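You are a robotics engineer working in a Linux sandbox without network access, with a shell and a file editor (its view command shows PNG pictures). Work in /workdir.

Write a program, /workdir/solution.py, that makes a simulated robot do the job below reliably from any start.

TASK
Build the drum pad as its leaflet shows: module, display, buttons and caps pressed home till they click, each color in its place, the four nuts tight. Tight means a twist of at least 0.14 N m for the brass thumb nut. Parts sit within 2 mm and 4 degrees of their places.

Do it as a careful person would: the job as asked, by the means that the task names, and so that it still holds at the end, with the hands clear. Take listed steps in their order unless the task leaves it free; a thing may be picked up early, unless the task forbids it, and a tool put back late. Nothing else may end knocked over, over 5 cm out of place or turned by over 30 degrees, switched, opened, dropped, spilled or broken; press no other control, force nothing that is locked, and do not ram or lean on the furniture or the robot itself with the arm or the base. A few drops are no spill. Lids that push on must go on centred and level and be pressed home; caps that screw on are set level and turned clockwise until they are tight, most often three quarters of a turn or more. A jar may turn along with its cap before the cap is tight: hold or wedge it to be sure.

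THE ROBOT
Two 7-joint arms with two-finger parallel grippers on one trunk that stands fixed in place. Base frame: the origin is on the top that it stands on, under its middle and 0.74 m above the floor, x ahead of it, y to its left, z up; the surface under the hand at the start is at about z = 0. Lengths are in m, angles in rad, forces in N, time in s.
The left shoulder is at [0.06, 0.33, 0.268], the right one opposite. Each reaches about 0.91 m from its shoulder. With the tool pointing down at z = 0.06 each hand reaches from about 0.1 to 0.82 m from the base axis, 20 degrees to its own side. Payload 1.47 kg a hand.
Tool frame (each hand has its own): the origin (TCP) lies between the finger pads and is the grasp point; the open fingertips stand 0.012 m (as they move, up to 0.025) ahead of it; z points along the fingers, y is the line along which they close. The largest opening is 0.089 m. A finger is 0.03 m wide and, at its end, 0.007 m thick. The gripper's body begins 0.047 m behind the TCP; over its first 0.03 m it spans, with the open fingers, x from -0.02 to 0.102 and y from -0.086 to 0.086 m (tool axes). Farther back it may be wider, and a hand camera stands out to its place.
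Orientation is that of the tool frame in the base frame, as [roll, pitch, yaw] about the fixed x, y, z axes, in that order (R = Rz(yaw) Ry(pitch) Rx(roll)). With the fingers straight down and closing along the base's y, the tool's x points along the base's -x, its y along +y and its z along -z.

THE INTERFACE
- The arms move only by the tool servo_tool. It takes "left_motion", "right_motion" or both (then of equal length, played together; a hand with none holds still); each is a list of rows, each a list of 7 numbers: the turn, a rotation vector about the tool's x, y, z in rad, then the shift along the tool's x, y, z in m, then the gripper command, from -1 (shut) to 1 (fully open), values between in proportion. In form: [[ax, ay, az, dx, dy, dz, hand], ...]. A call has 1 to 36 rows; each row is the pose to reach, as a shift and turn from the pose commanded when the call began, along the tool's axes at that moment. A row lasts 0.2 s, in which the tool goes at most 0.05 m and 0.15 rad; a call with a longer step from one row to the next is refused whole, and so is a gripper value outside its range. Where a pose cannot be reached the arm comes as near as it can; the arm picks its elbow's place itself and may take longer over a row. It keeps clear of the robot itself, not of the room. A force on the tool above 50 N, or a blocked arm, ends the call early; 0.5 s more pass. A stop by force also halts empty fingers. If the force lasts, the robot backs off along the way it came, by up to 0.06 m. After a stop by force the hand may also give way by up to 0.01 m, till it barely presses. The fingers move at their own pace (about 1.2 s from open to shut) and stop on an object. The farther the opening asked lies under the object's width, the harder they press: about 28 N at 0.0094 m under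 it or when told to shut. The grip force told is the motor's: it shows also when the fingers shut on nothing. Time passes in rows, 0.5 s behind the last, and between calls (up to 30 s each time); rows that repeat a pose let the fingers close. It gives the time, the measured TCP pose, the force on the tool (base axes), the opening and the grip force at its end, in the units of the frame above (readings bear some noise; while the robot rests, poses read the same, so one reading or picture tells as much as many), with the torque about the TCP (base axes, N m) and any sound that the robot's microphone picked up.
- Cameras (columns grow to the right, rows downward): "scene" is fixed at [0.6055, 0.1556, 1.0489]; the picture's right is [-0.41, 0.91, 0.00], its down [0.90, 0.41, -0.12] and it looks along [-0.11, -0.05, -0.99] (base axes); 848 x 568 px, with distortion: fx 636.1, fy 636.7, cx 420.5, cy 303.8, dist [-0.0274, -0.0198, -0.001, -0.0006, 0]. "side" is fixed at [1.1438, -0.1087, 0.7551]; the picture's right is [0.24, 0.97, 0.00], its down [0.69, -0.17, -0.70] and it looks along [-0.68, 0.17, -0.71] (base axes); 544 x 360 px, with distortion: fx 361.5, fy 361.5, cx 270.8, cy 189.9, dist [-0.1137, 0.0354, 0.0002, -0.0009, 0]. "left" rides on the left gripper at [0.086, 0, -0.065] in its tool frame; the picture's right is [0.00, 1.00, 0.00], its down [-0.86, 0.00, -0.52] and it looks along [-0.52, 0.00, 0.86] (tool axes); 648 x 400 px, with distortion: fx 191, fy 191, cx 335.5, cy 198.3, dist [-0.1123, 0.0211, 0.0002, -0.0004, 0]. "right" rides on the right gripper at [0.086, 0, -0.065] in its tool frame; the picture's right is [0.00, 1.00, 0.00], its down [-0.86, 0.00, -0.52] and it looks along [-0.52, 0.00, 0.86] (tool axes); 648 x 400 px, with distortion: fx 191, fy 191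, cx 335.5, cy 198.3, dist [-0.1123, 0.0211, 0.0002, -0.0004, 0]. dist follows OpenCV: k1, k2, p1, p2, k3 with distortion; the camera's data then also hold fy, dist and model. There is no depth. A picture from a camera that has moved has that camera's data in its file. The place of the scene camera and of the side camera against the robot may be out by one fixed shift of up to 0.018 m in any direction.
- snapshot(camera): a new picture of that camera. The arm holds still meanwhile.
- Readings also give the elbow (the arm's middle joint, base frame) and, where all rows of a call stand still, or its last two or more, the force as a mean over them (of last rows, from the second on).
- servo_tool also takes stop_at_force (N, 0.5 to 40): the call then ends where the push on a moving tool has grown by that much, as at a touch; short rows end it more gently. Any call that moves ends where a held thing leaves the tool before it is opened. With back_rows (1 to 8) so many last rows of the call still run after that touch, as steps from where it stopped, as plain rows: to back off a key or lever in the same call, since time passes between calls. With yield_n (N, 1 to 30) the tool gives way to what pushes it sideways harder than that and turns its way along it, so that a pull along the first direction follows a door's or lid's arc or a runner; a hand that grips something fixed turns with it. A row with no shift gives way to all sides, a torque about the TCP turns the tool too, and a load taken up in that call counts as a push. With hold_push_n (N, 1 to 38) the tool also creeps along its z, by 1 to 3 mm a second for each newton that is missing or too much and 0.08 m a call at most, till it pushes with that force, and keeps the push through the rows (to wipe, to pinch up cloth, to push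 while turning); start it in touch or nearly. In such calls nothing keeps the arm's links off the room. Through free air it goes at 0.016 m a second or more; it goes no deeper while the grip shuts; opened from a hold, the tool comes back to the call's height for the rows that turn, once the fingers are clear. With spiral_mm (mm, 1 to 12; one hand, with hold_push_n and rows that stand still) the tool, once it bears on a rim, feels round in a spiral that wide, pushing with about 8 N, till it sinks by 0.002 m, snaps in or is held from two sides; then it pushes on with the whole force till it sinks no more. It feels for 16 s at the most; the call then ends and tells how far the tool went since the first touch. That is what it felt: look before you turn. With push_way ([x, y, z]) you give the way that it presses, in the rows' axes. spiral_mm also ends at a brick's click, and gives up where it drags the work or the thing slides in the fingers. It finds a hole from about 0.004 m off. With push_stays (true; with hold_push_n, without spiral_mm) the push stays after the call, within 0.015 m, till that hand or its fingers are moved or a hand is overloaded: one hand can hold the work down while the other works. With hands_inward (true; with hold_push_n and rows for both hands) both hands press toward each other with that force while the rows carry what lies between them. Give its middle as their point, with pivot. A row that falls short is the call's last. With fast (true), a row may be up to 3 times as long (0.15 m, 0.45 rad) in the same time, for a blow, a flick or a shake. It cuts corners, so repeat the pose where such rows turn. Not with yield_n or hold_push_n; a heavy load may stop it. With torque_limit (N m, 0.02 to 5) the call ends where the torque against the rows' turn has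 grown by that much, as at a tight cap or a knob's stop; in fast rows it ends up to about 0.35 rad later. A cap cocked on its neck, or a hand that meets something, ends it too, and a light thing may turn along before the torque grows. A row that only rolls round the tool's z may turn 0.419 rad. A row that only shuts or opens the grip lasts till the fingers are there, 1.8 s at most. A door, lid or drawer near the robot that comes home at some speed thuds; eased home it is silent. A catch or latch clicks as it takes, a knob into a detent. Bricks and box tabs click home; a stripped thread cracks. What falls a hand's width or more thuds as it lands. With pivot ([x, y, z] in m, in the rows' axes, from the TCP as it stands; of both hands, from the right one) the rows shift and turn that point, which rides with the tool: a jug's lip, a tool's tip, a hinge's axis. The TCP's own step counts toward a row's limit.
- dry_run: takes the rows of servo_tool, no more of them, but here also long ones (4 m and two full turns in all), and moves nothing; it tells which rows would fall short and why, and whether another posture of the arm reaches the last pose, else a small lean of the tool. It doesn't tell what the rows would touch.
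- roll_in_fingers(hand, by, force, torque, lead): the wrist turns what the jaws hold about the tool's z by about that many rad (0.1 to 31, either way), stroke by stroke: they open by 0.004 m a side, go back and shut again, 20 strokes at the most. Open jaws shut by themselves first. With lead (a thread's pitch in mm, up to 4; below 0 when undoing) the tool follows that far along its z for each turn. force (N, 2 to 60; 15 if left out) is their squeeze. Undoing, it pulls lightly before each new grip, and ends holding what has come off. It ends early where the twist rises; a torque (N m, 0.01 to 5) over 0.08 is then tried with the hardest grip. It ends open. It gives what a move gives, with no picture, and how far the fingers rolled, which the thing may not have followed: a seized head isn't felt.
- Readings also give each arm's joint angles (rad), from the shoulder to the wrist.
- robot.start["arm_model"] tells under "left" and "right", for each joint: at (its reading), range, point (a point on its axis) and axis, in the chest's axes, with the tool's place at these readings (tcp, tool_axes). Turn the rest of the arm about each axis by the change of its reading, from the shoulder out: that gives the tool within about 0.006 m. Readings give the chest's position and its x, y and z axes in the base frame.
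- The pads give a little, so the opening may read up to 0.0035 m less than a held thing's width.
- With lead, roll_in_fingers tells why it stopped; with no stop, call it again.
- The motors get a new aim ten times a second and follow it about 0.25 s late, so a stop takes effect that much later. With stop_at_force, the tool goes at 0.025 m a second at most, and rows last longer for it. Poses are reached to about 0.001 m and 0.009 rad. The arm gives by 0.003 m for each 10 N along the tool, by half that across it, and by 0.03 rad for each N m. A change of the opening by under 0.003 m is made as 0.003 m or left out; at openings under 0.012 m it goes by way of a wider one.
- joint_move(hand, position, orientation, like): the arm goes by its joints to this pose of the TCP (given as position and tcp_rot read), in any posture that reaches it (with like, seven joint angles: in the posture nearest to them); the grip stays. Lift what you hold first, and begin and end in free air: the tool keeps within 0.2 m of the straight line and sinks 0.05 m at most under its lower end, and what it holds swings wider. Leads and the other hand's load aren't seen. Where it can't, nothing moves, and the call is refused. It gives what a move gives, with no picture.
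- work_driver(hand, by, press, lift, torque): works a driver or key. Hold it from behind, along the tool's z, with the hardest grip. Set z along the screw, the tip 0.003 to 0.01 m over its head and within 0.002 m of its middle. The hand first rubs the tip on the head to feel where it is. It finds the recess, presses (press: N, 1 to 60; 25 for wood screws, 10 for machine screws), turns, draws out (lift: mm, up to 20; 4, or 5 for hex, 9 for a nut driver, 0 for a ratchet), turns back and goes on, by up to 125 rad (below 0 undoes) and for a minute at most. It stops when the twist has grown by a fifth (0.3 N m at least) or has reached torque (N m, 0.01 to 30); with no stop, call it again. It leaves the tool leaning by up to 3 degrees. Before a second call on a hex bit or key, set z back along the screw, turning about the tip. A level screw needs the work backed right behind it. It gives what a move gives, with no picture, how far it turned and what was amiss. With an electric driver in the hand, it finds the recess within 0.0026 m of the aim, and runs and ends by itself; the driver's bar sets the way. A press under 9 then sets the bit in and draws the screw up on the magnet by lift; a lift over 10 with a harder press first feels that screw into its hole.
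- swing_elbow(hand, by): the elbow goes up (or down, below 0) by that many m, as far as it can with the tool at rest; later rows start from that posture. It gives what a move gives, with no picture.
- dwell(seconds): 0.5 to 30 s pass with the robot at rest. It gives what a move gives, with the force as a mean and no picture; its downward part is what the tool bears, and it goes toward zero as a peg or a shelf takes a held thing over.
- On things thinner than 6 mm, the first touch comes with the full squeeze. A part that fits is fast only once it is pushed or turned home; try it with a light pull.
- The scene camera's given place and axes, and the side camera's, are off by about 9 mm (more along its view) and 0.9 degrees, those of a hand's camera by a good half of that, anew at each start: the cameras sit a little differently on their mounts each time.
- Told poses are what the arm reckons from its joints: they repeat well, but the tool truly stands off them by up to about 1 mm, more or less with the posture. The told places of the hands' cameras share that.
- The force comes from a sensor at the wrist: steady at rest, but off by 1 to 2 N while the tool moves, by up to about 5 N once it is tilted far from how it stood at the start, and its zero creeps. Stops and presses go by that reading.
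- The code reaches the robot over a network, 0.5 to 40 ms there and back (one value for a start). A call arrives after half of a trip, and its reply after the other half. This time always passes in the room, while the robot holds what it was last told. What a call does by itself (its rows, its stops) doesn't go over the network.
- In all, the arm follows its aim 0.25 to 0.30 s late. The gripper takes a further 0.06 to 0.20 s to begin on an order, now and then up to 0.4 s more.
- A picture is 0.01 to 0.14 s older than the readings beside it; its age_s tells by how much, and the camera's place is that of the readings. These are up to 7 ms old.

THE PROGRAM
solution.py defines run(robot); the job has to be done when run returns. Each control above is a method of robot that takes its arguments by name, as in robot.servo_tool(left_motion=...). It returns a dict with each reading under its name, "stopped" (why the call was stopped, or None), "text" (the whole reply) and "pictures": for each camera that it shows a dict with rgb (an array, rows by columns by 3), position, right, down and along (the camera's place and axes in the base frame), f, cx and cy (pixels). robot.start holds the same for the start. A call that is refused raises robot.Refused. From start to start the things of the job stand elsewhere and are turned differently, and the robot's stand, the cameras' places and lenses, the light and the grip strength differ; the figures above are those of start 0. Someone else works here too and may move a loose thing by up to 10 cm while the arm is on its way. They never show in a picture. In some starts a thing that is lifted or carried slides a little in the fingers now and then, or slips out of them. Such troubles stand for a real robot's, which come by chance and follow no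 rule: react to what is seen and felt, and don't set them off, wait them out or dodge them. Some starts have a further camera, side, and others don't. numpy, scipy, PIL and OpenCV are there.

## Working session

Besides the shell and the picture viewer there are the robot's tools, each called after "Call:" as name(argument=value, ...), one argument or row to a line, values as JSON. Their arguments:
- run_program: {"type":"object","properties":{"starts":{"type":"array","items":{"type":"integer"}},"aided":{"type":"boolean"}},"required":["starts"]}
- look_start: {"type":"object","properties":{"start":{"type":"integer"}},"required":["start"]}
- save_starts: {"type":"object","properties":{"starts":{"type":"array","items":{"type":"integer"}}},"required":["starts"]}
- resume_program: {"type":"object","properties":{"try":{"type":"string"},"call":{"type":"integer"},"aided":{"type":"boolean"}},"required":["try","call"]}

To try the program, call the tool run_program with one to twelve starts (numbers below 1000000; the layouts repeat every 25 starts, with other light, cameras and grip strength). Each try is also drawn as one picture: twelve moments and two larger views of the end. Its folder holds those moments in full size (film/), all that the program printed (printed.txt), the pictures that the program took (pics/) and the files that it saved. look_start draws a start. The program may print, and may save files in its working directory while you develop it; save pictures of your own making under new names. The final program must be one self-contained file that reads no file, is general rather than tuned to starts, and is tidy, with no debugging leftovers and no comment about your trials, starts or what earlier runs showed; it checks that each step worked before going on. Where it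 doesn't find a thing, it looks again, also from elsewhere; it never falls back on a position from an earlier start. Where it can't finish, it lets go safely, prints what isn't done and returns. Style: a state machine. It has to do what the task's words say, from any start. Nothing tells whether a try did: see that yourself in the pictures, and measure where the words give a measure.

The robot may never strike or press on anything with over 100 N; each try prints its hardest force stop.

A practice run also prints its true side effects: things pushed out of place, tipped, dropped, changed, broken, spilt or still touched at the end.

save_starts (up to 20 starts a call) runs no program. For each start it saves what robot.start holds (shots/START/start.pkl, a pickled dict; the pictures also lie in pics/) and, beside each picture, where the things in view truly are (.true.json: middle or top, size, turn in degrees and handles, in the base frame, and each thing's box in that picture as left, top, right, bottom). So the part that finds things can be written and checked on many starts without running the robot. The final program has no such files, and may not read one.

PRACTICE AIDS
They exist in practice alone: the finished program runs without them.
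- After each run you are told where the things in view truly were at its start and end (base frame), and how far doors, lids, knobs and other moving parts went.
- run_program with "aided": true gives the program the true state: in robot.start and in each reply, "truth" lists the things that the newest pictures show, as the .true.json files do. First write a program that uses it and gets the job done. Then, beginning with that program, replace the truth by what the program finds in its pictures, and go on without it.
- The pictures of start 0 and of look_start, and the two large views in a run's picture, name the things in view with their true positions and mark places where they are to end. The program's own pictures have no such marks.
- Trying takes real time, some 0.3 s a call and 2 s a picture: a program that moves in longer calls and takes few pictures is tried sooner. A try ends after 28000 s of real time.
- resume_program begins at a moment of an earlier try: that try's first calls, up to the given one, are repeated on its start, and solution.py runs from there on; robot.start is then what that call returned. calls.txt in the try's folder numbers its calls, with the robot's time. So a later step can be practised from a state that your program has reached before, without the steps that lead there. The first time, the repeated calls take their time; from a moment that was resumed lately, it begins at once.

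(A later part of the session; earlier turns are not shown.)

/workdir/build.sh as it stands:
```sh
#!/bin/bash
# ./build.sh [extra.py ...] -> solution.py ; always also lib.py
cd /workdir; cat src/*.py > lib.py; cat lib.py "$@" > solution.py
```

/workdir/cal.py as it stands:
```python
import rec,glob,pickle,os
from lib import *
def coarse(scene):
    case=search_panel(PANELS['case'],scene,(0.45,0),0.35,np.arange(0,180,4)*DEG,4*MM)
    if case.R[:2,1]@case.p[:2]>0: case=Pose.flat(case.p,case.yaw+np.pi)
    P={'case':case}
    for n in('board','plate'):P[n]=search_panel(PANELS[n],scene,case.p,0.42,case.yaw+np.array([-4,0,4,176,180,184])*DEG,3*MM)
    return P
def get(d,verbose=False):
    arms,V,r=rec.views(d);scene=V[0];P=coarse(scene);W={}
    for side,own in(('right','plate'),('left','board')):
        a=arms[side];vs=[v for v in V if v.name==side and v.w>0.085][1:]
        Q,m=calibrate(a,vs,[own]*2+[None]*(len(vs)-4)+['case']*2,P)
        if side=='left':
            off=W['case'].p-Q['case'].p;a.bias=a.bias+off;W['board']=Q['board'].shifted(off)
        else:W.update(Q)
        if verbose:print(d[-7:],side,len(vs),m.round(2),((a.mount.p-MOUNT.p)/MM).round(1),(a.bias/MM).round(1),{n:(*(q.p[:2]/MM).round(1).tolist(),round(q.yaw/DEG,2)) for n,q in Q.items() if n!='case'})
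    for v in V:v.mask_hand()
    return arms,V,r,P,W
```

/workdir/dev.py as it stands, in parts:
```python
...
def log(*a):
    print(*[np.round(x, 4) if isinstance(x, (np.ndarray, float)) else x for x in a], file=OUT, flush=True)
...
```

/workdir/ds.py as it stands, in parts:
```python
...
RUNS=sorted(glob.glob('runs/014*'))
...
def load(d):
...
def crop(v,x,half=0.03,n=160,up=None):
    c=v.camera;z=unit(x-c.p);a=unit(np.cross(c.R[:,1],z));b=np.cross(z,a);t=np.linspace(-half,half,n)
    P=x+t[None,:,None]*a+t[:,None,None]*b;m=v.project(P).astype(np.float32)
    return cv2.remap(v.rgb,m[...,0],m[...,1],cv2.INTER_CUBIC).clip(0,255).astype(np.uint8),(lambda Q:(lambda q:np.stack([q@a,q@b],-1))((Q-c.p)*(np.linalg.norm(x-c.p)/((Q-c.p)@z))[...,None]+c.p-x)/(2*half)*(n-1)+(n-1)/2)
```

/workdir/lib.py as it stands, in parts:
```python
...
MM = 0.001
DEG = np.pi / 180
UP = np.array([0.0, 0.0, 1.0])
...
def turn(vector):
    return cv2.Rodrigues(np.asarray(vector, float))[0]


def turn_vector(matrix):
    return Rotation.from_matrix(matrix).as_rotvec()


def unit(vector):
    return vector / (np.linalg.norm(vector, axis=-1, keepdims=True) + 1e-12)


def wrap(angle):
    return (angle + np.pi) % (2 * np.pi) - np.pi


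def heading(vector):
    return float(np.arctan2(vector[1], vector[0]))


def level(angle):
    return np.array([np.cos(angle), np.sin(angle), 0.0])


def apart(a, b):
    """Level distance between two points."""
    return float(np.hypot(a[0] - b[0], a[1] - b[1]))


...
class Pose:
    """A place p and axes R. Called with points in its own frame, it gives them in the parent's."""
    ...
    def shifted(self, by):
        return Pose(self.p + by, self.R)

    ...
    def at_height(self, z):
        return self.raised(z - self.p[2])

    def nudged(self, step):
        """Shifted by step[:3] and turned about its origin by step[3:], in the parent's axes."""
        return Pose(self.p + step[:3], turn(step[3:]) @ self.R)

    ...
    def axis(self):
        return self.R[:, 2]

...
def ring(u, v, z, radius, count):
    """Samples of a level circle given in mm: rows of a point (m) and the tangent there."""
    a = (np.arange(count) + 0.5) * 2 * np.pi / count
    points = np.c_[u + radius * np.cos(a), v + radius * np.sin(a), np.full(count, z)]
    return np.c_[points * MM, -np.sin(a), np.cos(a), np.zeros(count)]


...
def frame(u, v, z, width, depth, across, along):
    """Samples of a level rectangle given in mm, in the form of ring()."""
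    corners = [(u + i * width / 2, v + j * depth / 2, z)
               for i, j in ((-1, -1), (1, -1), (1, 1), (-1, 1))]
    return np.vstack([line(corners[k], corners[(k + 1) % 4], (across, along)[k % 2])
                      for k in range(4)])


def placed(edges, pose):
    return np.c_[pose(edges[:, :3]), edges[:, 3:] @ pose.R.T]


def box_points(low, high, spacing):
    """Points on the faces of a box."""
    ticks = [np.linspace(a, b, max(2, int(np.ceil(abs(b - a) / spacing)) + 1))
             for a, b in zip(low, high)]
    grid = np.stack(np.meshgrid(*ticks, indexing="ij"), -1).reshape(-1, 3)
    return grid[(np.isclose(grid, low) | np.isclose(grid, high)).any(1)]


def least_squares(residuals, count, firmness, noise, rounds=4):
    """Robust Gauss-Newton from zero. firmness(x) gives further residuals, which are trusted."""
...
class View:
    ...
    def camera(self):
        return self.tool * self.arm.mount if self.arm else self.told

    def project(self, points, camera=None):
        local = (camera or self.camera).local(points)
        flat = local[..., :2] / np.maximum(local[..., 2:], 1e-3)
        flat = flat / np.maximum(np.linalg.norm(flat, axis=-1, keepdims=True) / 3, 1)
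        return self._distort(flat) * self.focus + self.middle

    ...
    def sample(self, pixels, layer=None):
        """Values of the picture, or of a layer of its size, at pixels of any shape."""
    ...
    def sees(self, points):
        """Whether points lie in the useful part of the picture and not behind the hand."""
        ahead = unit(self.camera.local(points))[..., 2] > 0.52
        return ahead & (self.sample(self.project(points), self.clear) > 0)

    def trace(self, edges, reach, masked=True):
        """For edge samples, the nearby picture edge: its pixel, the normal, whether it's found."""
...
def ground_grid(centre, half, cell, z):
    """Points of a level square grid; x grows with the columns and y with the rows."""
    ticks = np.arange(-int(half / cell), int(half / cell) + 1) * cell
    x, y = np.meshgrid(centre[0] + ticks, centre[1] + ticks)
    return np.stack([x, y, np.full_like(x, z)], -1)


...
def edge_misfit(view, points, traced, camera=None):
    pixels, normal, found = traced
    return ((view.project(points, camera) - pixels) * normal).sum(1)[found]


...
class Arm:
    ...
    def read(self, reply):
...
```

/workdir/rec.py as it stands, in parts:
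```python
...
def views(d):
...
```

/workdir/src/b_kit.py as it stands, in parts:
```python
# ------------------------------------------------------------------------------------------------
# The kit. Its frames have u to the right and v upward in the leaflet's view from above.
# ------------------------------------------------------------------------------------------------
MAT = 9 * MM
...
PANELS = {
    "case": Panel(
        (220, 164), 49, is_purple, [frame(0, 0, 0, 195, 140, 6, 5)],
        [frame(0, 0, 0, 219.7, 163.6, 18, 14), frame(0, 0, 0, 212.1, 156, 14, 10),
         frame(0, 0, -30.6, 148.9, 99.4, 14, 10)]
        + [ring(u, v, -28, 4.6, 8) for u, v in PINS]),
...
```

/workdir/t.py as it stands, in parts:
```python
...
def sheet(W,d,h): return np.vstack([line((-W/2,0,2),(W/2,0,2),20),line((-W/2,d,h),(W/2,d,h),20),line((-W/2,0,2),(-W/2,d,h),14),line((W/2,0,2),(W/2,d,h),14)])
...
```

View /workdir/v/a.png

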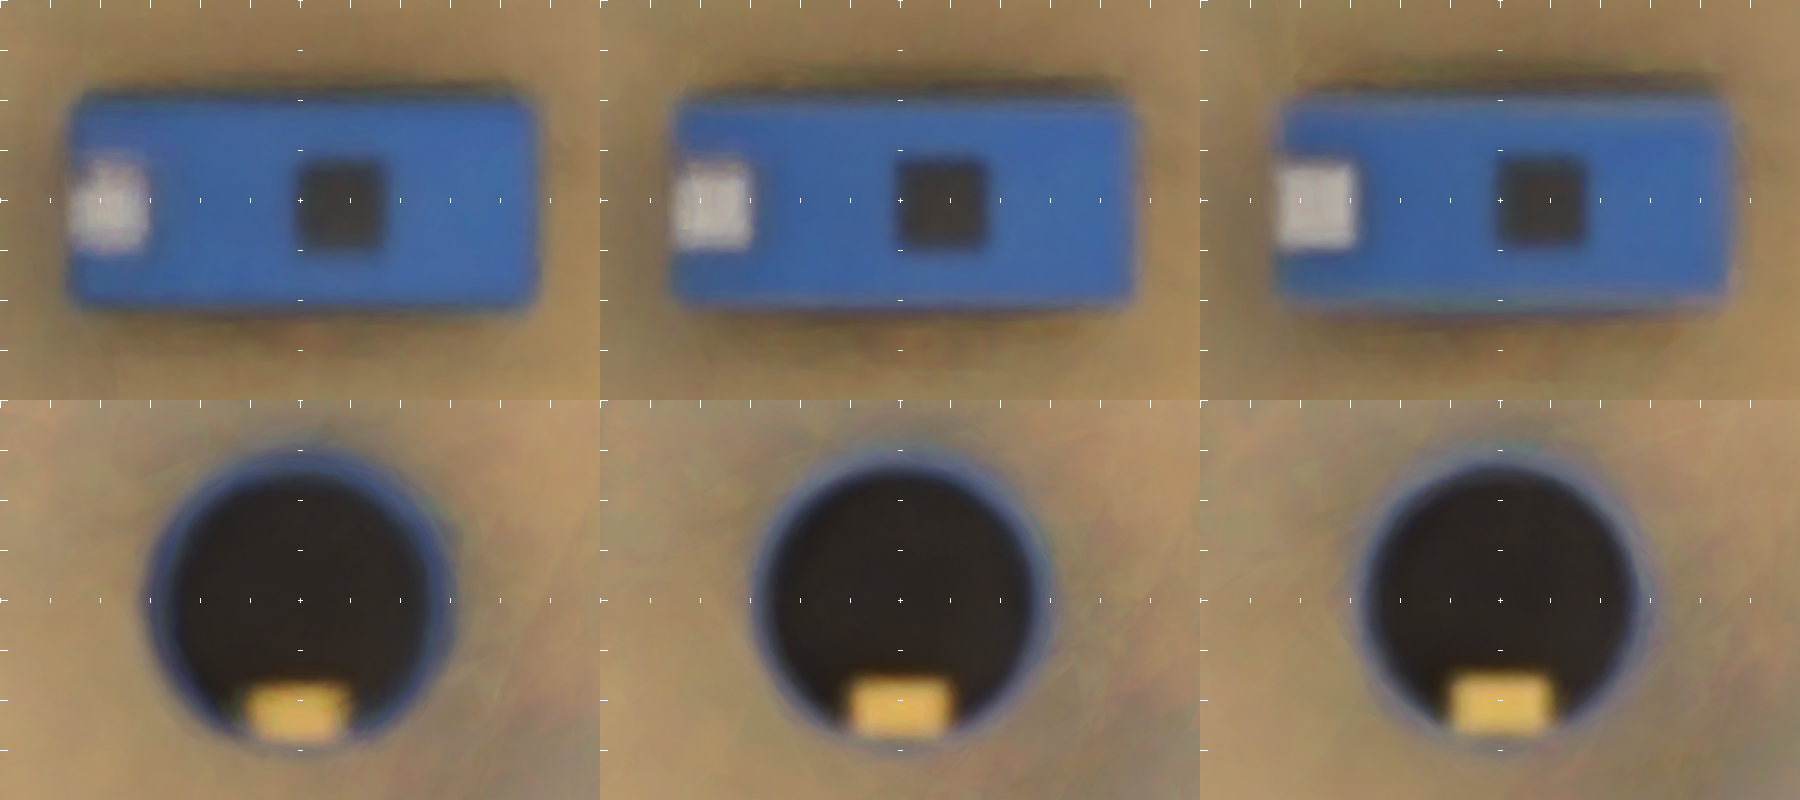

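```bash
cd /workdir; python3 - <<'E'
s=open('src/b_kit.py').read()
i=s.index('# ------------------------------------------------------------------------------------------------\n# The hand')
new='''class Shape:
    """A small part, about its middle: drums (radius, from, to) in mm, and marks on its two ends.

    Seen from outside, every edge has the part's own colour on its left.
    """

    def __init__(self, height, drums, top=(), bottom=(), box=None):
        self.height, self.box = height * MM, box
        self.drums = (np.reshape(drums, (-1, 3)) - [0, height / 2, height / 2]) * MM
        down = np.r_[0, 0, self.height / 2, 0, 0, 0]
        self.top, self.bottom = (np.reshape(marks, (-1, 6)) - down for marks in (top, bottom))
        rims = [(ring(0, 0, z, radius, int(radius * 1.8)) - down, way * UP)
                for radius, *ends in drums for z, way in zip(ends, (-1, 1))]
        self.rims = np.vstack([np.zeros((0, 9))] + [
            np.c_[rim, np.cross(rim[:, 3:], UP) + way] for rim, way in rims])
        skin = [ring(0, 0, z, r, int(r * 2.5))[:, :3] for radius, low, high in drums
                for z in np.linspace(low, high, int((high - low) / 3) + 2) for r in (radius, 4)]
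        self.skin = np.vstack(skin + ([box_points(*np.array(box) * MM, 3 * MM)] if box else []))
        self.skin -= down[:3]

    def edges(self, eye):
        """The outline and the marks that show from eye, all in the part's frame."""
        marks = [self.top[unit(eye - self.top[:, :3])[:, 2] > 0.2],
                 self.bottom[unit(eye - self.bottom[:, :3])[:, 2] < -0.2]]
        rows = [self.rims]
        for radius, low, high in self.drums:
            half = np.arccos(min(1, radius / np.hypot(*eye[:2])))
            count = int((high - low) / (3.5 * MM) * np.hypot(*unit(eye)[:2]) + 0.5)
            for out in (level(heading(eye) + half), level(heading(eye) - half)):
                rows += [[np.r_[radius * out + UP * z, UP, out]]
                         for z in low + (high - low) * (np.arange(count) + 0.5) / max(count, 1)]
        points, tangents, outward = np.hsplit(np.vstack(rows), 3)
        rays = (points + 0.2 * MM * outward - eye)[:, None]
        ends = np.sort((self.drums[:, 1:] - eye[2]) / (rays[..., 2:] + 1e-12), axis=2)
        nearest = -(rays[..., :2] @ eye[:2]) / ((rays[..., :2] ** 2).sum(2) + 1e-12)
        passing = eye[:2] + np.clip(nearest, ends[..., 0], ends[..., 1])[..., None] * rays[..., :2]
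        free = (np.linalg.norm(passing, axis=2) > self.drums[:, 0]).all(1)
        sense = np.sign((np.cross(tangents, eye - points) * outward).sum(1, keepdims=True))
        return np.vstack([np.c_[points, tangents * sense][free]] + marks)

    def depth(self, axes):
        """How far it reaches below its middle when turned so."""
        return -float((self.skin @ axes[2]).min())


def reverse(edges):
    return edges * [1, 1, 1, -1, -1, -1]


SHAPES = {
    "button": Shape(38.5, [(11.8, 0, 27), (14.3, 27, 30), (11, 30, 38.5)]),
    "cap": Shape(17.4, [(9.2, 0, 17.4)], bottom=ring(0, 0, 0, 3.1, 8)),
    "nut": Shape(13, [(6, 0, 3), (9.8, 3, 13)], reverse(ring(0, 0, 13, 2.5, 6)),
                 ring(0, 0, 0, 2.5, 6)),
    "display": Shape(20, [(15, 8, 19.5)], np.vstack([
        reverse(ring(0, 0, 19.7, 13.4, 16)[np.r_[:10, 14:16]]), frame(0, -10.7, 20, 10, 6, 4, 3)]),
        box=[(-13, -7, 0), (13, 7, 8)]),
    "module": Shape(14, [], np.vstack([
        frame(0, 0, 11.5, 46, 20, 12, 4), reverse(frame(4, 0, 12, 9, 9, 3, 3)),
        reverse(frame(-18.7, 0, 14, 8, 8.6, 3, 3)[:9])]), box=[(-23, -10, 0), (23, 10, 12)]),
}
KINDS = {"red": ("button", "cap"), "green": ("button", "cap"), "white": ("button",),
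         "blue": ("button", "cap", "module"), "yellow": ("button", "cap"), "brass": ("nut",),
         "slate": ("display",)}


'''
open('src/b_kit.py','w').write(s[:i]+new+s[i:])
E
cat > src/e_parts.py <<'E'
# ------------------------------------------------------------------------------------------------
# Finding the small parts
# ------------------------------------------------------------------------------------------------

class Part:
    """A small part as it was seen. score tells how well its shape suited the pictures."""

    def __init__(self, kind, colour, pose, score=0.0):
        self.kind, self.colour, self.pose, self.score = kind, colour, pose, score
        self.shape, self.doubt = SHAPES[kind], 0.0

    def at(self, pose):
        return Part(self.kind, self.colour, pose, self.score)

    def edges(self, view):
        return placed(self.shape.edges(self.pose.local(view.camera.p)), self.pose)

    @property
    def skin(self):
        return self.pose(self.shape.skin)


def ramp(value, low, high):
    return np.clip((value - low) / (high - low), 0, 1).astype(np.float32)


def paint(view, mat):
    """Gives a view its layers: how much each pixel has each colour, and the edges' directions."""
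    wood = view.sample(view.project(mat[view.sees(mat)]))
    wood = wood[(wood[:, 2] < 0.87 * wood[:, 1]) & (wood[:, 2] > 0.55 * wood[:, 1])
                & (wood[:, 0] > wood[:, 1]) & (wood[:, 0] < 1.4 * wood[:, 1]) & (wood[:, 0] < 250)]
    wood = np.median(wood / wood[:, 1:2], 0) if len(wood) > 40 else np.array([1.19, 1, 0.74])
    rgb = cv2.GaussianBlur(view.rgb, (0, 0), 0.6)
    r, g, b = np.moveaxis(np.log((rgb + 6) / (175 * wood + 6)).astype(np.float32), -1, 0)
    a, c = r - g, b - g
    around = cv2.medianBlur(view.rgb[..., 2].astype(np.uint8), 91 if view.arm else 61)
    gleam = np.log((rgb[..., 2] + 6) / (around + 6.0))
    grey = ramp(c, 0.03, 0.14) * ramp(c, 0.6, 0.4) * ramp(abs(a + 0.1), 0.35, 0.2)
    gold = ramp(c, -0.12, -0.35) * ramp(a, -0.45, -0.3) * ramp(a + 0.2 * c, 0.3, 0.15)
    warm = ramp(a + 0.2 * c, -0.16, -0.06)
    blue = ramp(c, 0.36, 0.6) * ramp(a, -0.05, -0.25)
    view.tints = {
        "red": ramp(a, 0.2, 0.55) * ramp(c, -0.15, 0.05) * ramp(c, 0.7, 0.5),
        "green": ramp(a, -0.3, -0.6) * ramp(c, 0.25, 0.05), "blue": blue,
        "yellow": gold * (1 - 0.6 * warm), "brass": gold * (0.4 + 0.6 * warm),
        "white": grey * ramp(gleam, 0.12, 0.35),
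        "slate": np.maximum(blue, grey * ramp(gleam, -0.25, -0.6))}
    shades = np.stack([0.6 * g, a, c], -1)
    dx, dy = (cv2.Sobel(shades, -1, *order, scale=1 / 8) for order in ((1, 0), (0, 1)))
    field = np.stack([(dx * dx - dy * dy).sum(2), 2 * (dx * dy).sum(2)], -1)
    field /= np.linalg.norm(field, axis=2, keepdims=True) + 0.04 ** 2
    view.field = cv2.GaussianBlur(field * view.clear[..., None], (0, 0), 0.6)


def sharpness(view, point):
    """Pixels a mm at point, counting less toward the picture's rim."""
    local = view.camera.local(point)
    return view.focus[0] * MM / np.linalg.norm(local, axis=-1) * np.sqrt(abs(unit(local)[..., 2]))


def suit(part, views, shifts=np.zeros((1, 3))):
    """For each shift of the part, how well its edges suit the pictures' edges and colours."""
    total, weight = 0, 1e-9
    for view in views:
        edges = part.edges(view)
        edges = edges[view.sees(edges[:, :3])]
        pixels = view.project(edges[:, :3])
        normal = unit(view.project(edges[:, :3] + edges[:, 3:] * 1e-4) - pixels)[:, ::-1] * [1, -1]
        double = np.c_[normal[:, 0] ** 2 - normal[:, 1] ** 2, 2 * normal.prod(1)]
        pixels = pixels + (view.project(part.pose.p + shifts) - view.project(part.pose.p))[:, None]
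        inside, outside = (view.sample(pixels + k * normal, view.tints[part.colour])
                           for k in (1.3, -1.3))
        merit = (view.sample(pixels, view.field) * double).sum(2) + inside - outside
        total = total + merit.sum(1) * sharpness(view, part.pose.p)
        weight += len(edges) * sharpness(view, part.pose.p)
    return total / weight / 2


def fit_part(part, views, freedom, reaches=(2.5, 1.5, 1.5)):
    """The part fitted to the pictures' edges, and scored."""
    start = part.pose
    for reach in reaches:
        pose, edges = part.pose, [part.edges(view) for view in views]
        traced = [view.trace(e, reach) for view, e in zip(views, edges)]
        points = [pose.local(e[:, :3]) for e in edges]
        moved = np.r_[pose.p - start.p, turn_vector(pose.R @ start.R.T)]

        def residuals(step):
            return np.concatenate([edge_misfit(view, pose.nudged(step)(p), t)
                                   for view, p, t in zip(views, points, traced)])

        part = part.at(pose.nudged(least_squares(
            residuals, 6, lambda s: (moved + s) / freedom, 0.2 + reach / 5, 2)))
    part.score = float(suit(part, views)[0])
    return part


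def attitudes(kind, uneven):
    """The ways in which a part can rest, on even or on uneven ground, as lists of like axes."""
    yaws = np.arange(0, 360, 15) * DEG

    def tipped(tilts, headings):
        return [turn(UP * a) @ turn([0, t * DEG, 0]) for t in tilts for a in headings]

    if kind in ("module", "display"):
        leans = [np.eye(3)] + [turn(level(a) * 25 * DEG) for a in yaws[::4] if uneven]
        return [[lean @ turn(UP * a) for lean in leans for a in half] for half in np.split(yaws, 2)]
    lying = (84, 65, 110) if kind == "button" else (90, 55, 125)
    return [tipped([0], [0]) + tipped([25] * uneven, yaws[::3]),
            tipped([180], [0]) + tipped([155] * uneven, yaws[::3]),
            tipped(lying[:1 + 2 * uneven], yaws)]


def match(kind, colour, point, grounds, views, radius=10 * MM):
    """The best pose near point for such a part, resting at one of the heights grounds."""
    ticks = np.arange(-radius, radius + 1e-6, 2 * MM)
    shifts = np.array([(x, y, z) for x in ticks for y in ticks for z in grounds
                       if np.hypot(x, y) < radius + MM])
    uneven, shape = len(grounds) > 1, SHAPES[kind]
    freedom = np.array([4 * MM, 4 * MM] + ([2 * MM, 0.1, 0.1] if uneven else [0.2 * MM, 0.01, 0.01])
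                       + [0.3])
    fits = []
    for group in attitudes(kind, uneven):
        parts = [Part(kind, colour, Pose(point, axes).at_height(shape.depth(axes))) for axes in group]
        scores = np.array([suit(part, views[:3], shifts) for part in parts])
        best, shift = np.unravel_index(scores.argmax(), scores.shape)
        part = parts[best].at(parts[best].pose.shifted(shifts[shift]))
        fits.append(fit_part(part, views, freedom))
    best = max(fits, key=lambda fit: fit.score)
    half_turn = turn([0, 0, np.pi] if shape.box else [np.pi, 0, 0])
    fits.append(fit_part(best.at(best.pose * Pose(R=half_turn)), views, freedom))
    return sorted(fits, key=lambda fit: -fit.score)


def blobs(views, grid, cell):
    """Places on a grid of points where the views agree on a colour, the clearest first."""
    weights = [view.sees(grid) * sharpness(view, grid) ** 2 for view in views]
    pixels = [view.project(grid) for view in views]
    found = []
    for colour in KINDS:
        share = sum(w * view.sample(p, view.tints[colour])
                    for view, w, p in zip(views, weights, pixels)) / (sum(weights) + 0.05)
        core = ndimage.gaussian_filter(share, 4 * MM / cell)
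        rise = core - 0.8 * ndimage.gaussian_filter(share, 20 * MM / cell)
        peaks = (rise == ndimage.maximum_filter(rise, int(18 * MM / cell))) & (rise > 0.2)
        found += list(zip(rise[peaks], itertools.repeat(colour), grid[peaks]))
    return sorted(found, key=lambda blob: -blob[0])


E
./build.sh; cat > t5.py <<'E'
from ds import *
import time
def ground(case,P):
    L=case.local(P);return np.where((abs(L[...,0])<.428)&(L[...,1]>-.19)&(L[...,1]<.117),MAT,0)
def blocked(W,eye,x):
    t=np.linspace(0,1,60)[:,None]*0.5;P=x+t*(eye-x)
    return any(((abs(w.local(P)[:,:2])<PANELS[n].size/2).all(1)&(P[:,2]<w.p[2])).any() for n,w in W.items())
def detect(W,views,centre,half,verbose=False):
    case=W['case'];g=ground_grid(centre,half,3*MM,0);g[...,2]=ground(case,g)+9*MM
    out=[]
    for s,c,x in blobs(views,g,3*MM):
        L=case.local(x)
        if not(-.25<L[1]<.14 and abs(L[0])<.47):continue
        if any((abs(w.local(x)[:2])<PANELS[n].size/2+0.004).all() for n,w in W.items()):continue
        if any(p.score>0.5 and np.linalg.norm(p.skin-x,axis=1).min()<0.009 and (p.colour==c or p.score>0.6) for p in out):continue
        vs=[v for v in views if v.sees(x+box_points((-.01,)*3,(.01,)*3,1)).mean()>0.7 and not blocked(W,v.camera.p,x)]
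        vs=sorted(vs,key=lambda v:-sharpness(v,x))[:5]
        if not vs:continue
        gr=np.unique(ground(case,x+ring(0,0,0,22,8)[:,:3]));gr=[gr[0],gr.mean(),gr[1]] if len(gr)>1 else gr
        F=sorted([f for k in KINDS[c] for f in match(k,c,x,gr,vs)],key=lambda f:-f.score);b=F[0];b.F=F;b.blob=s;b.vs=vs;out.append(b)
    out.sort(key=lambda p:-p.score);keep=[]
    for p in out:
        if all(apart(p.pose.p,q.pose.p)>0.016 for q in keep):keep.append(p)
    return keep
def prep(d):
    arms,V,W,T=load(d)
    mat=W['case'](np.stack(np.meshgrid(np.arange(-.42,.42,.01),np.arange(-.18,.11,.01),[-0.04]),-1).reshape(-1,3))
    for v in V:paint(v,mat)
    return arms,V,W,T
if __name__=='__main__':
  ims=[];ALL={}
  for d in RUNS[int(sys.argv[1]):int(sys.argv[2])]:
    arms,V,W,T=prep(d);t0=time.time();vs=[V[0]]+[v for v in V[3:] if v.w>0.085]
    K=detect(W,vs,W['case'].p,0.5);print(d,len(K),'%.1fs'%(time.time()-t0))
    for p in K:
        t=min(T,key=lambda t:apart(t['centre'],p.pose.p));e=(p.pose.p-t['centre'])/MM
        riv=[f for f in p.F if f.kind!=p.kind or f.pose.axis@p.pose.axis<0.7 or (p.shape.box and f.pose.R[:,0]@p.pose.R[:,0]<0.7)]
        print('  %-6s %-7s blob %.2f sc %.2f rival %.2f %s tilt %3d'%(p.colour,p.kind,p.blob,p.score,riv[0].score if riv else 0,riv[0].kind[:3] if riv else '',p.pose.tilt/DEG),(t['name'].split()[-1],t['tilt'],e.round(1).tolist(),round(wrap(p.pose.yaw-t['yaw']*DEG)/DEG) if p.shape.box else '') if np.linalg.norm(e)<15 else (W['case'].local(p.pose.p)/MM).round())
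        v=p.vs[0];im,pr=crop(v,p.pose.p,0.03);im=im.copy()
        for q in pr(p.edges(v)[:,:3]):cv2.circle(im,tuple(q.round().astype(int)),1,(255,0,255),-1)
        cv2.putText(im,'%s %.2f'%(p.kind[:3],p.score),(2,12),0,.45,(255,0,255));ims.append(im)
    ALL[d]=[(p.kind,p.colour,p.pose.p,p.pose.R,p.score) for p in K];pickle.dump(ALL[d],open('v/parts_'+d[-2:]+'.pkl','wb'))
  vis.sheet(ims[:72],12,'v/a.png')
E
time python3 t5.py 0 2
```

```text
runs/014_start25 36 15.9s
  red    cap     blob 0.80 sc 0.85 rival 0.66 cap tilt  26 [-175. -201.  -37.]
  blue   cap     blob 0.79 sc 0.82 rival 0.61 cap tilt   0 [-320. -145.  -31.]
  green  cap     blob 0.75 sc 0.77 rival 0.58 cap tilt   2 [-137. -189.  -31.]
  blue   module  blob 0.67 sc 0.77 rival 0.49 mod tilt   0 ('module', 0, [-0.6, -0.1, 0.0], 0)
  brass  nut     blob 0.73 sc 0.73 rival 0.56 nut tilt   0 ('nut', 0, [0.6, 0.3, -0.5], '')
  green  button  blob 0.72 sc 0.72 rival 0.50 but tilt   0 ('button', 0, [-0.1, -0.0, 0.2], '')
  blue   button  blob 0.71 sc 0.68 rival 0.50 but tilt  83 ('button', 84, [0.5, 0.4, -0.1], '')
  red    button  blob 0.71 sc 0.67 rival 0.48 but tilt  84 ('button', 84, [0.4, 0.5, -0.3], '')
  red    button  blob 0.69 sc 0.67 rival 0.48 but tilt  83 ('button', 84, [-0.4, -0.2, -0.4], '')
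  blue   button  blob 0.73 sc 0.63 rival 0.47 but tilt  83 ('button', 84, [0.1, 0.5, -0.3], '')
  brass  nut     blob 0.65 sc 0.60 rival 0.50 nut tilt   0 ('nut', 0, [0.2, -0.8, -0.5], '')
  yellow cap     blob 0.41 sc 0.56 rival 0.42 cap tilt   0 [-358. -162.  -31.]
  brass  nut     blob 0.73 sc 0.56 rival 0.51 nut tilt  51 ('nut', 49, [0.1, -0.3, 0.5], '')
  white  button  blob 0.29 sc 0.55 rival 0.39 but tilt   0 ('button', 0, [-0.2, -0.1, 0.3], '')
  yellow button  blob 0.69 sc 0.55 rival 0.44 cap tilt 112 ('button', 113, [-0.0, -0.2, 0.0], '')
  brass  nut     blob 0.59 sc 0.49 rival 0.47 nut tilt  16 ('nut', 0, [-0.5, -1.9, 0.7], '')
  white  button  blob 0.64 sc 0.45 rival 0.36 but tilt  83 ('button', 84, [0.2, -0.4, -0.2], '')
  slate  display blob 0.60 sc 0.41 rival 0.37 dis tilt   0 ('display', 0, [-0.5, -0.1, -0.0], 108)
  white  button  blob 0.61 sc 0.25 rival 0.23 but tilt  95 [459.  36. -35.]
  white  button  blob 0.54 sc 0.24 rival 0.23 but tilt 108 [451.  20. -34.]
  white  button  blob 0.54 sc 0.18 rival 0.18 but tilt  84 [464. -26. -35.]
  white  button  blob 0.31 sc 0.17 rival 0.15 but tilt  85 [-440.   86.  -35.]
  white  button  blob 0.26 sc 0.16 rival 0.13 but tilt  83 [ 383. -222.  -35.]
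  white  button  blob 0.45 sc 0.15 rival 0.15 but tilt  83 [-146. -222.  -35.]
  red    cap     blob 0.37 sc 0.15 rival 0.12 cap tilt  90 [ -16. -248.  -40.]
  red    cap     blob 0.27 sc 0.14 rival 0.10 cap tilt  90 [ 134. -243.  -40.]
  red    cap     blob 0.30 sc 0.14 rival 0.09 but tilt  90 [ 109. -243.  -40.]
  white  button  blob 0.30 sc 0.13 rival 0.10 but tilt  63 [-437.   56.  -30.]
  white  button  blob 0.40 sc 0.12 rival 0.12 but tilt  84 [ 355. -224.  -35.]
  red    cap     blob 0.25 sc 0.10 rival 0.10 cap tilt   0 [ 194. -244.  -40.]
  red    cap     blob 0.30 sc 0.10 rival 0.07 but tilt  90 [  65. -248.  -40.]
  white  button  blob 0.42 sc 0.10 rival 0.09 but tilt 179 [ 287. -223.  -30.]
  white  button  blob 0.33 sc 0.09 rival 0.07 but tilt  83 [ 326. -226.  -35.]
  slate  display blob 0.27 sc 0.09 rival 0.08 dis tilt   0 [ 385. -259.  -39.]
  white  button  blob 0.30 sc 0.08 rival 0.08 but tilt  83 [-266. -222.  -35.]
  slate  display blob 0.30 sc 0.06 rival 0.05 dis tilt  27 [305. 132. -34.]
runs/014_start27 35 13.3s
  blue   cap     blob 0.79 sc 0.78 rival 0.60 cap tilt   0 [-248. -111.  -31.]
  green  button  blob 0.72 sc 0.75 rival 0.55 but tilt   0 ('button', 0, [0.1, 0.4, 0.3], '')
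  green  cap     blob 0.77 sc 0.75 rival 0.70 cap tilt  20 [ -24. -209.  -39.]
  red    cap     blob 0.70 sc 0.74 rival 0.55 cap tilt   2 [-215. -179.  -31.]
  red    button  blob 0.67 sc 0.68 rival 0.45 but tilt  83 ('button', 84, [1.0, 0.8, 0.6], '')
  blue   module  blob 0.71 sc 0.67 rival 0.47 mod tilt   0 ('module', 0, [-0.3, -0.6, -0.2], 0)
  blue   button  blob 0.71 sc 0.66 rival 0.48 but tilt  84 ('button', 84, [0.5, 0.2, -0.4], '')
  yellow button  blob 0.64 sc 0.64 rival 0.51 but tilt   0 ('button', 0, [1.4, -0.1, 0.3], '')
  red    button  blob 0.66 sc 0.63 rival 0.51 but tilt  83 ('button', 84, [0.9, -0.1, 0.7], '')
  yellow cap     blob 0.62 sc 0.63 rival 0.47 cap tilt   0 [-375. -144.  -31.]
  brass  nut     blob 0.69 sc 0.61 rival 0.47 nut tilt   0 ('nut', 0, [0.6, 0.5, -0.5], '')
  blue   button  blob 0.70 sc 0.60 rival 0.49 but tilt  64 ('button', 84, [-0.0, 0.0, -3.2], '')
  brass  nut     blob 0.71 sc 0.60 rival 0.48 nut tilt   0 ('nut', 0, [0.0, -0.1, -0.4], '')
  white  button  blob 0.71 sc 0.57 rival 0.47 but tilt  83 ('button', 84, [0.7, 0.3, -0.3], '')
  brass  nut     blob 0.66 sc 0.55 rival 0.41 nut tilt   0 ('nut', 0, [0.7, 0.1, -0.5], '')
  brass  nut     blob 0.74 sc 0.52 rival 0.50 nut tilt 179 ('nut', 180, [-0.4, -0.7, -0.4], '')
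  white  button  blob 0.49 sc 0.49 rival 0.38 but tilt   0 ('button', 0, [1.0, 0.3, 0.3], '')
  slate  display blob 0.68 sc 0.38 rival 0.37 dis tilt  22 ('display', 24, [2.4, 1.3, -1.7], -112)
  white  button  blob 0.54 sc 0.21 rival 0.19 but tilt  83 [ 393. -162.  -26.]
  white  button  blob 0.35 sc 0.19 rival 0.17 but tilt  26 [-392.  125.  -22.]
  red    button  blob 0.26 sc 0.13 rival 0.13 but tilt  84 [ 200. -246.  -35.]
  red    cap     blob 0.35 sc 0.13 rival 0.11 cap tilt  89 [ -98. -252.  -40.]
  red    button  blob 0.28 sc 0.12 rival 0.11 but tilt  84 [ 155. -246.  -35.]
  white  button  blob 0.24 sc 0.11 rival 0.09 but tilt  83 [ 299. -221.  -35.]
  white  button  blob 0.24 sc 0.10 rival 0.09 but tilt  84 [ 377. -221.  -35.]
  red    button  blob 0.27 sc 0.10 rival 0.09 but tilt  83 [ 109. -245.  -35.]
  white  button  blob 0.49 sc 0.08 rival 0.07 but tilt  84 [-115. -216.  -35.]
  red    button  blob 0.31 sc 0.08 rival 0.06 but tilt  95 [  27. -244.  -35.]
  white  button  blob 0.36 sc 0.08 rival 0.07 but tilt   0 [-172. -223.  -30.]
  white  button  blob 0.22 sc 0.07 rival 0.06 but tilt   0 [-350. -211.  -30.]
  white  button  blob 0.27 sc 0.06 rival 0.06 but tilt 179 [-335. -248.  -30.]
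  white  button  blob 0.25 sc 0.06 rival 0.05 but tilt  96 [  90. -218.  -35.]
  white  button  blob 0.24 sc 0.05 rival 0.04 but tilt  84 [  -1. -225.  -35.]
  slate  display blob 0.21 sc 0.04 rival 0.03 dis tilt   0 [ 21. -97. -30.]
  slate  display blob 0.21 sc 0.02 rival -0.00 dis tilt   0 [ 44. -97. -30.]
real	0m33.279s
user	0m32.785s
sys	0m0.804s
```

View /workdir/v/a.png

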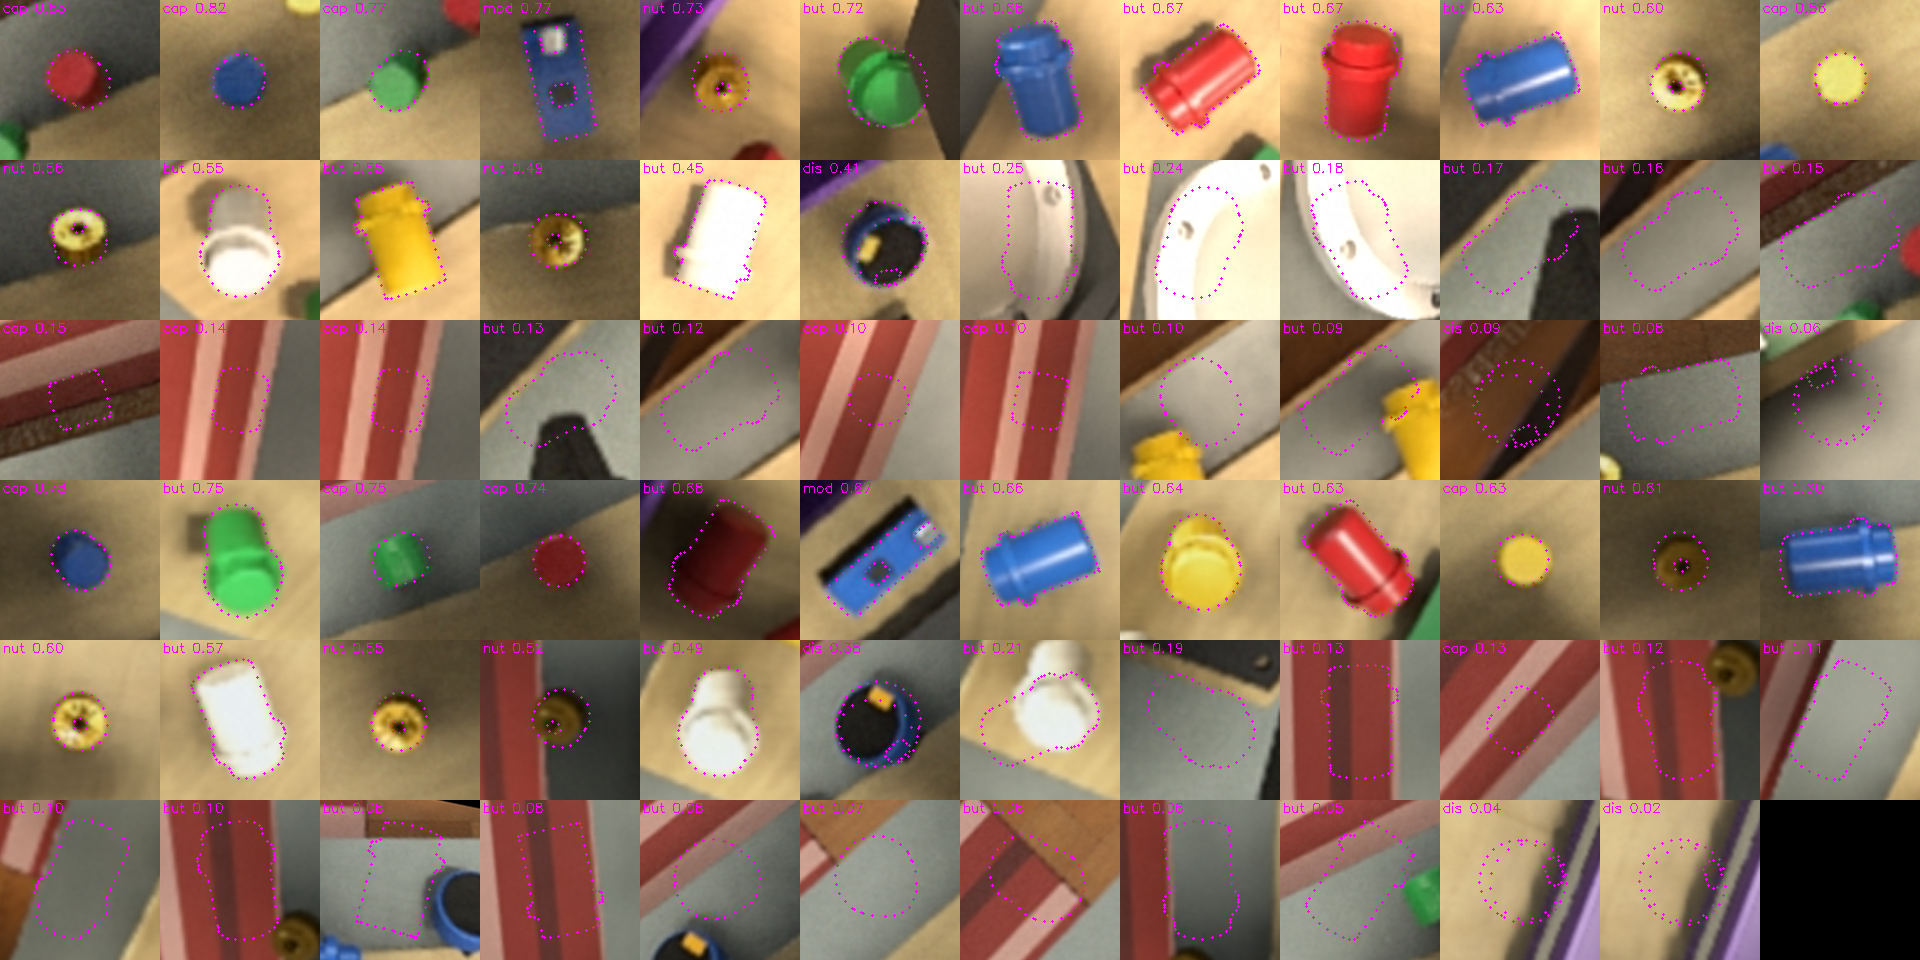

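```bash
cd /workdir; python3 - <<'E'
s=open('src/b_kit.py').read()
a=s.index('    def edges(self, eye):');b=s.index('    def depth(self, axes)')
s=s[:a]+'''    def edges(self, eye):
        """The edges that show from eye, in the part's frame, and which of them part two colours."""
        rows = [self.rims]
        for radius, low, high in self.drums:
            half = np.arccos(min(1, radius / np.hypot(*eye[:2])))
            count = int((high - low) / (3.5 * MM) * np.hypot(*unit(eye)[:2]) + 0.5)
            for out in (level(heading(eye) + half), level(heading(eye) - half)):
                rows += [[np.r_[radius * out + UP * z, UP, out]]
                         for z in low + (high - low) * (np.arange(count) + 0.5) / max(count, 1)]
        points, tangents, outward = np.hsplit(np.vstack(rows), 3)
        rays = (points + 0.2 * MM * outward - eye)[:, None]
        enter, leave = np.sort((self.drums[:, 1:] - eye[2]) / (rays[..., 2:] + 1e-12), axis=2).T
        nearest = (-(rays[..., :2] @ eye[:2]) / ((rays[..., :2] ** 2).sum(2) + 1e-12)).T

        def free(limit):
            share = np.clip(nearest, enter, np.minimum(leave, limit)).T
            gap = np.linalg.norm(eye[:2] + share[..., None] * rays[..., :2], axis=2)
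            return ((gap > self.drums[:, 0]) | (enter.T > limit)).all(1)

        sense = np.sign((np.cross(tangents, eye - points) * outward).sum(1, keepdims=True))
        marks = np.vstack([self.top[unit(eye - self.top[:, :3])[:, 2] > 0.2],
                           self.bottom[unit(eye - self.bottom[:, :3])[:, 2] < -0.2]])
        return (np.vstack([np.c_[points, tangents * sense][free(1)], marks]),
                np.r_[free(9)[free(1)], np.ones(len(marks), bool)])

'''+s[b:]
s=s.replace('''np.vstack([
        reverse(ring(0, 0, 19.7, 13.4, 16)[np.r_[:10, 14:16]]), frame(0, -10.7, 20, 10, 6, 4, 3)]),''','''reverse(np.vstack([
        ring(0, 0, 19.7, 13.4, 16)[np.r_[:10, 14:16]], frame(0, -10.7, 20, 10, 6, 5, 4)])),''')
open('src/b_kit.py','w').write(s)
s=open('src/e_parts.py').read()
s=s.replace('''        return placed(self.shape.edges(self.pose.local(view.camera.p)), self.pose)
''','''        edges, bold = self.shape.edges(self.pose.local(view.camera.p))
        edges = placed(edges, self.pose)
        seen = view.sees(edges[:, :3])
        return edges[seen], bold[seen]
''')
s=s.replace('''        edges = part.edges(view)
        edges = edges[view.sees(edges[:, :3])]
''','''        edges, bold = part.edges(view)
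''')
s=s.replace('''        merit = (view.sample(pixels, view.field) * double).sum(2) + inside - outside
        total = total + merit.sum(1) * sharpness(view, part.pose.p)
        weight += len(edges) * sharpness(view, part.pose.p)''','''        drawn = (view.sample(pixels, view.field) * double).sum(2)
        merit = np.where(bold, drawn + inside - outside, drawn)
        total = total + merit.sum(1) * sharpness(view, part.pose.p)
        weight += (bold.sum() + 0.3 * (~bold).sum()) * sharpness(view, part.pose.p)''')
s=s.replace("pose, edges = part.pose, [part.edges(view) for view in views]","pose, edges = part.pose, [e[bold] for e, bold in map(part.edges, views)]")
open('src/e_parts.py','w').write(s)
E
./build.sh; sed -i 's/p.edges(v)\[:,:3\]/p.edges(v)[0][:,:3]/' t5.py
sed -i "s/if not(-.25<L\[1\]<.14 and abs(L\[0\])<.47):continue/if not(-.235<L[1]<.14 and abs(L[0])<.44):continue/" t5.py
(python3 t5.py 0 6 > v/o1.txt &  python3 t5.py 6 12 > v/o2.txt; wait); cat v/o1.txt v/o2.txt | awk '/^runs/{print;n=0;next}{n++; if(n>16&&n<20 || $6-$8<0.08 && n<=18) print n,$0}' | cut -c1-130
```

```text
runs/014_start25 28 19.8s
13   brass  nut     blob 0.73 sc 0.56 rival 0.49 nut tilt  51 ('nut', 49, [0.1, -0.3, 0.5], '')
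14   brass  nut     blob 0.59 sc 0.52 rival 0.48 nut tilt   1 ('nut', 0, [-0.5, -0.8, 0.2], '')
15   blue   module  blob 0.69 sc 0.50 rival 0.50 cap tilt   0 ('module', 0, [-5.4, -5.8, 0.0], 179)
17   slate  display blob 0.60 sc 0.45 rival 0.38 dis tilt   0 ('display', 0, [-0.2, -0.4, 0.1], 1)
18   white  button  blob 0.64 sc 0.41 rival 0.31 but tilt  83 ('button', 84, [0.2, -0.4, -0.2], '')
19   white  button  blob 0.26 sc 0.16 rival 0.13 but tilt 179 [ -80. -142.  -21.]
runs/014_start27 28 18.2s
4   green  cap     blob 0.77 sc 0.70 rival 0.70 cap tilt  93 [ -23. -209.  -41.]
15   brass  nut     blob 0.74 sc 0.55 rival 0.52 nut tilt 179 ('nut', 180, [-0.2, -0.6, -0.4], '')
17   white  button  blob 0.49 sc 0.50 rival 0.39 but tilt   0 ('button', 0, [1.0, 0.3, 0.3], '')
18   white  button  blob 0.71 sc 0.49 rival 0.39 but tilt  83 ('button', 84, [0.7, 0.3, -0.3], '')
19   white  button  blob 0.35 sc 0.17 rival 0.16 but tilt  26 [-392.  125.  -22.]
runs/014_start29 27 14.9s
4   red    cap     blob 0.81 sc 0.71 rival 0.71 cap tilt  91 [-114. -204.  -39.]
10   yellow cap     blob 0.74 sc 0.63 rival 0.61 cap tilt  91 [-340. -209.  -38.]
15   blue   cap     blob 0.75 sc 0.50 rival 0.47 mod tilt  90 ('module', 0, [-0.2, 12.0, 2.1], '')
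17   brass  nut     blob 0.53 sc 0.46 rival 0.40 nut tilt  92 ('nut', 90, [-0.1, 0.8, 1.0], '')
18   red    button  blob 0.72 sc 0.42 rival 0.39 but tilt 109 ('button', 80, [-0.9, 0.6, -5.1], '')
19   white  button  blob 0.34 sc 0.14 rival 0.12 but tilt  66 [-437.   26.  -31.]
runs/014_start30 28 16.0s
10   brass  nut     blob 0.61 sc 0.58 rival 0.50 nut tilt   0 ('nut', 0, [-0.2, -0.0, -0.4], '')
14   slate  display blob 0.66 sc 0.45 rival 0.39 dis tilt   0 ('display', 0, [-0.2, 0.3, 0.2], -1)
17   white  button  blob 0.63 sc 0.32 rival 0.23 but tilt  84 ('button', 84, [-0.2, 0.3, -0.3], '')
18   white  button  blob 0.67 sc 0.28 rival 0.25 but tilt 105 ('button', 84, [0.7, 1.0, 3.2], '')
19   white  button  blob 0.37 sc 0.15 rival 0.13 but tilt  66 [-437.   21.  -31.]
runs/014_start31 24 15.1s
10   yellow cap     blob 0.79 sc 0.58 rival 0.55 cap tilt   1 [-338. -209.  -41.]
16   blue   button  blob 0.69 sc 0.49 rival 0.49 cap tilt  84 ('button', 84, [0.8, -1.2, -0.1], '')
17   slate  display blob 0.72 sc 0.47 rival 0.39 dis tilt   0 ('display', 0, [-0.1, -1.0, 0.0], -1)
18   yellow button  blob 0.67 sc 0.47 rival 0.30 but tilt  83 ('button', 84, [0.6, -0.4, -0.2], '')
19   white  button  blob 0.45 sc 0.15 rival 0.09 but tilt  84 [-362. -223.  -35.]
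runs/014_start34 30 14.8s
8   red    cap     blob 0.74 sc 0.68 rival 0.61 cap tilt  89 [ -63. -198.  -40.]
17   white  button  blob 0.64 sc 0.36 rival 0.29 but tilt  83 ('button', 83, [-0.1, 0.0, 0.7], '')
18   white  button  blob 0.61 sc 0.33 rival 0.25 but tilt  84 ('button', 84, [-0.7, 0.5, -0.2], '')
19   white  button  blob 0.52 sc 0.15 rival 0.13 but tilt 179 [ 375. -222.  -30.]
runs/014_start35 31 17.8s
9   brass  nut     blob 0.64 sc 0.59 rival 0.53 nut tilt   3 ('nut', 0, [-1.2, 0.9, -0.4], '')
12   yellow button  blob 0.54 sc 0.54 rival 0.50 but tilt   0 ('button', 0, [-1.0, 0.2, 0.2], '')
17   slate  display blob 0.49 sc 0.40 rival 0.32 dis tilt   0 ('display', 0, [-1.1, 0.2, 0.2], 0)
18   blue   button  blob 0.68 sc 0.40 rival 0.28 but tilt  84 ('button', 84, [-1.8, -0.6, -0.3], '')
19   white  button  blob 0.45 sc 0.17 rival 0.16 but tilt 179 [-313. -222.  -30.]
runs/014_start36 34 18.3s
3   red    cap     blob 0.78 sc 0.75 rival 0.75 cap tilt  89 [ -93. -206.  -39.]
13   brass  nut     blob 0.60 sc 0.55 rival 0.53 nut tilt   0 ('nut', 0, [-0.0, -0.3, -0.1], '')
16   blue   cap     blob 0.68 sc 0.45 rival 0.40 cap tilt  62 ('button', 84, [10.6, -4.0, -0.8], '')
17   white  button  blob 0.42 sc 0.33 rival 0.23 but tilt  84 ('button', 84, [-0.7, 0.2, -0.2], '')
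18   slate  display blob 0.58 sc 0.19 rival 0.16 dis tilt   0 ('button', 84, [-5.4, 2.1, -3.9], 144)
19   white  button  blob 0.65 sc 0.17 rival 0.10 but tilt  83 ('button', 84, [-2.6, 2.8, -0.4], '')
runs/014_start37 31 20.0s
4   red    cap     blob 0.78 sc 0.71 rival 0.68 cap tilt  89 [-268. -212.  -40.]
12   brass  nut     blob 0.76 sc 0.51 rival 0.48 nut tilt   3 ('nut', 54, [-0.3, 1.7, -3.9], '')
16   yellow button  blob 0.65 sc 0.42 rival 0.36 but tilt 108 ('button', 84, [-0.6, 2.3, 1.4], '')
17   white  button  blob 0.68 sc 0.42 rival 0.35 but tilt  84 ('button', 84, [-0.3, -0.0, -0.3], '')
18   white  button  blob 0.63 sc 0.33 rival 0.24 but tilt  84 ('button', 106, [-1.0, 2.3, -3.3], '')
19   white  button  blob 0.49 sc 0.16 rival 0.14 but tilt 179 [ 212. -221.  -30.]
runs/014_start38 30 16.6s
17   white  button  blob 0.66 sc 0.37 rival 0.30 but tilt  83 ('button', 84, [0.9, 0.9, -0.3], '')
18   white  button  blob 0.27 sc 0.13 rival 0.11 but tilt  96 [ 336. -215.  -35.]
19   white  button  blob 0.41 sc 0.13 rival 0.13 but tilt  84 [-140. -224.  -35.]
runs/014_start47 33 15.7s
10   brass  nut     blob 0.61 sc 0.58 rival 0.57 nut tilt   1 ('nut', 0, [-0.5, -0.2, -0.5], '')
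14   brass  nut     blob 0.65 sc 0.51 rival 0.48 nut tilt 173 ('nut', 90, [-0.4, 0.2, 1.4], '')
17   white  button  blob 0.27 sc 0.37 rival 0.32 but tilt   0 ('button', 0, [-2.4, 1.9, 0.2], '')
18   white  button  blob 0.64 sc 0.32 rival 0.22 but tilt  82 ('button', 84, [-4.8, 1.4, -4.3], '')
19   white  button  blob 0.43 sc 0.17 rival 0.16 but tilt   0 [-313. -223.  -30.]
runs/014_start48 23 16.8s
17   blue   button  blob 0.72 sc 0.47 rival 0.46 cap tilt  85 ('button', 90, [0.2, 0.7, -2.0], '')
18   white  button  blob 0.67 sc 0.42 rival 0.31 but tilt 110 ('button', 84, [-0.3, 1.4, 3.5], '')
19   white  button  blob 0.28 sc 0.17 rival 0.12 but tilt  83 [-282. -223.  -35.]
```

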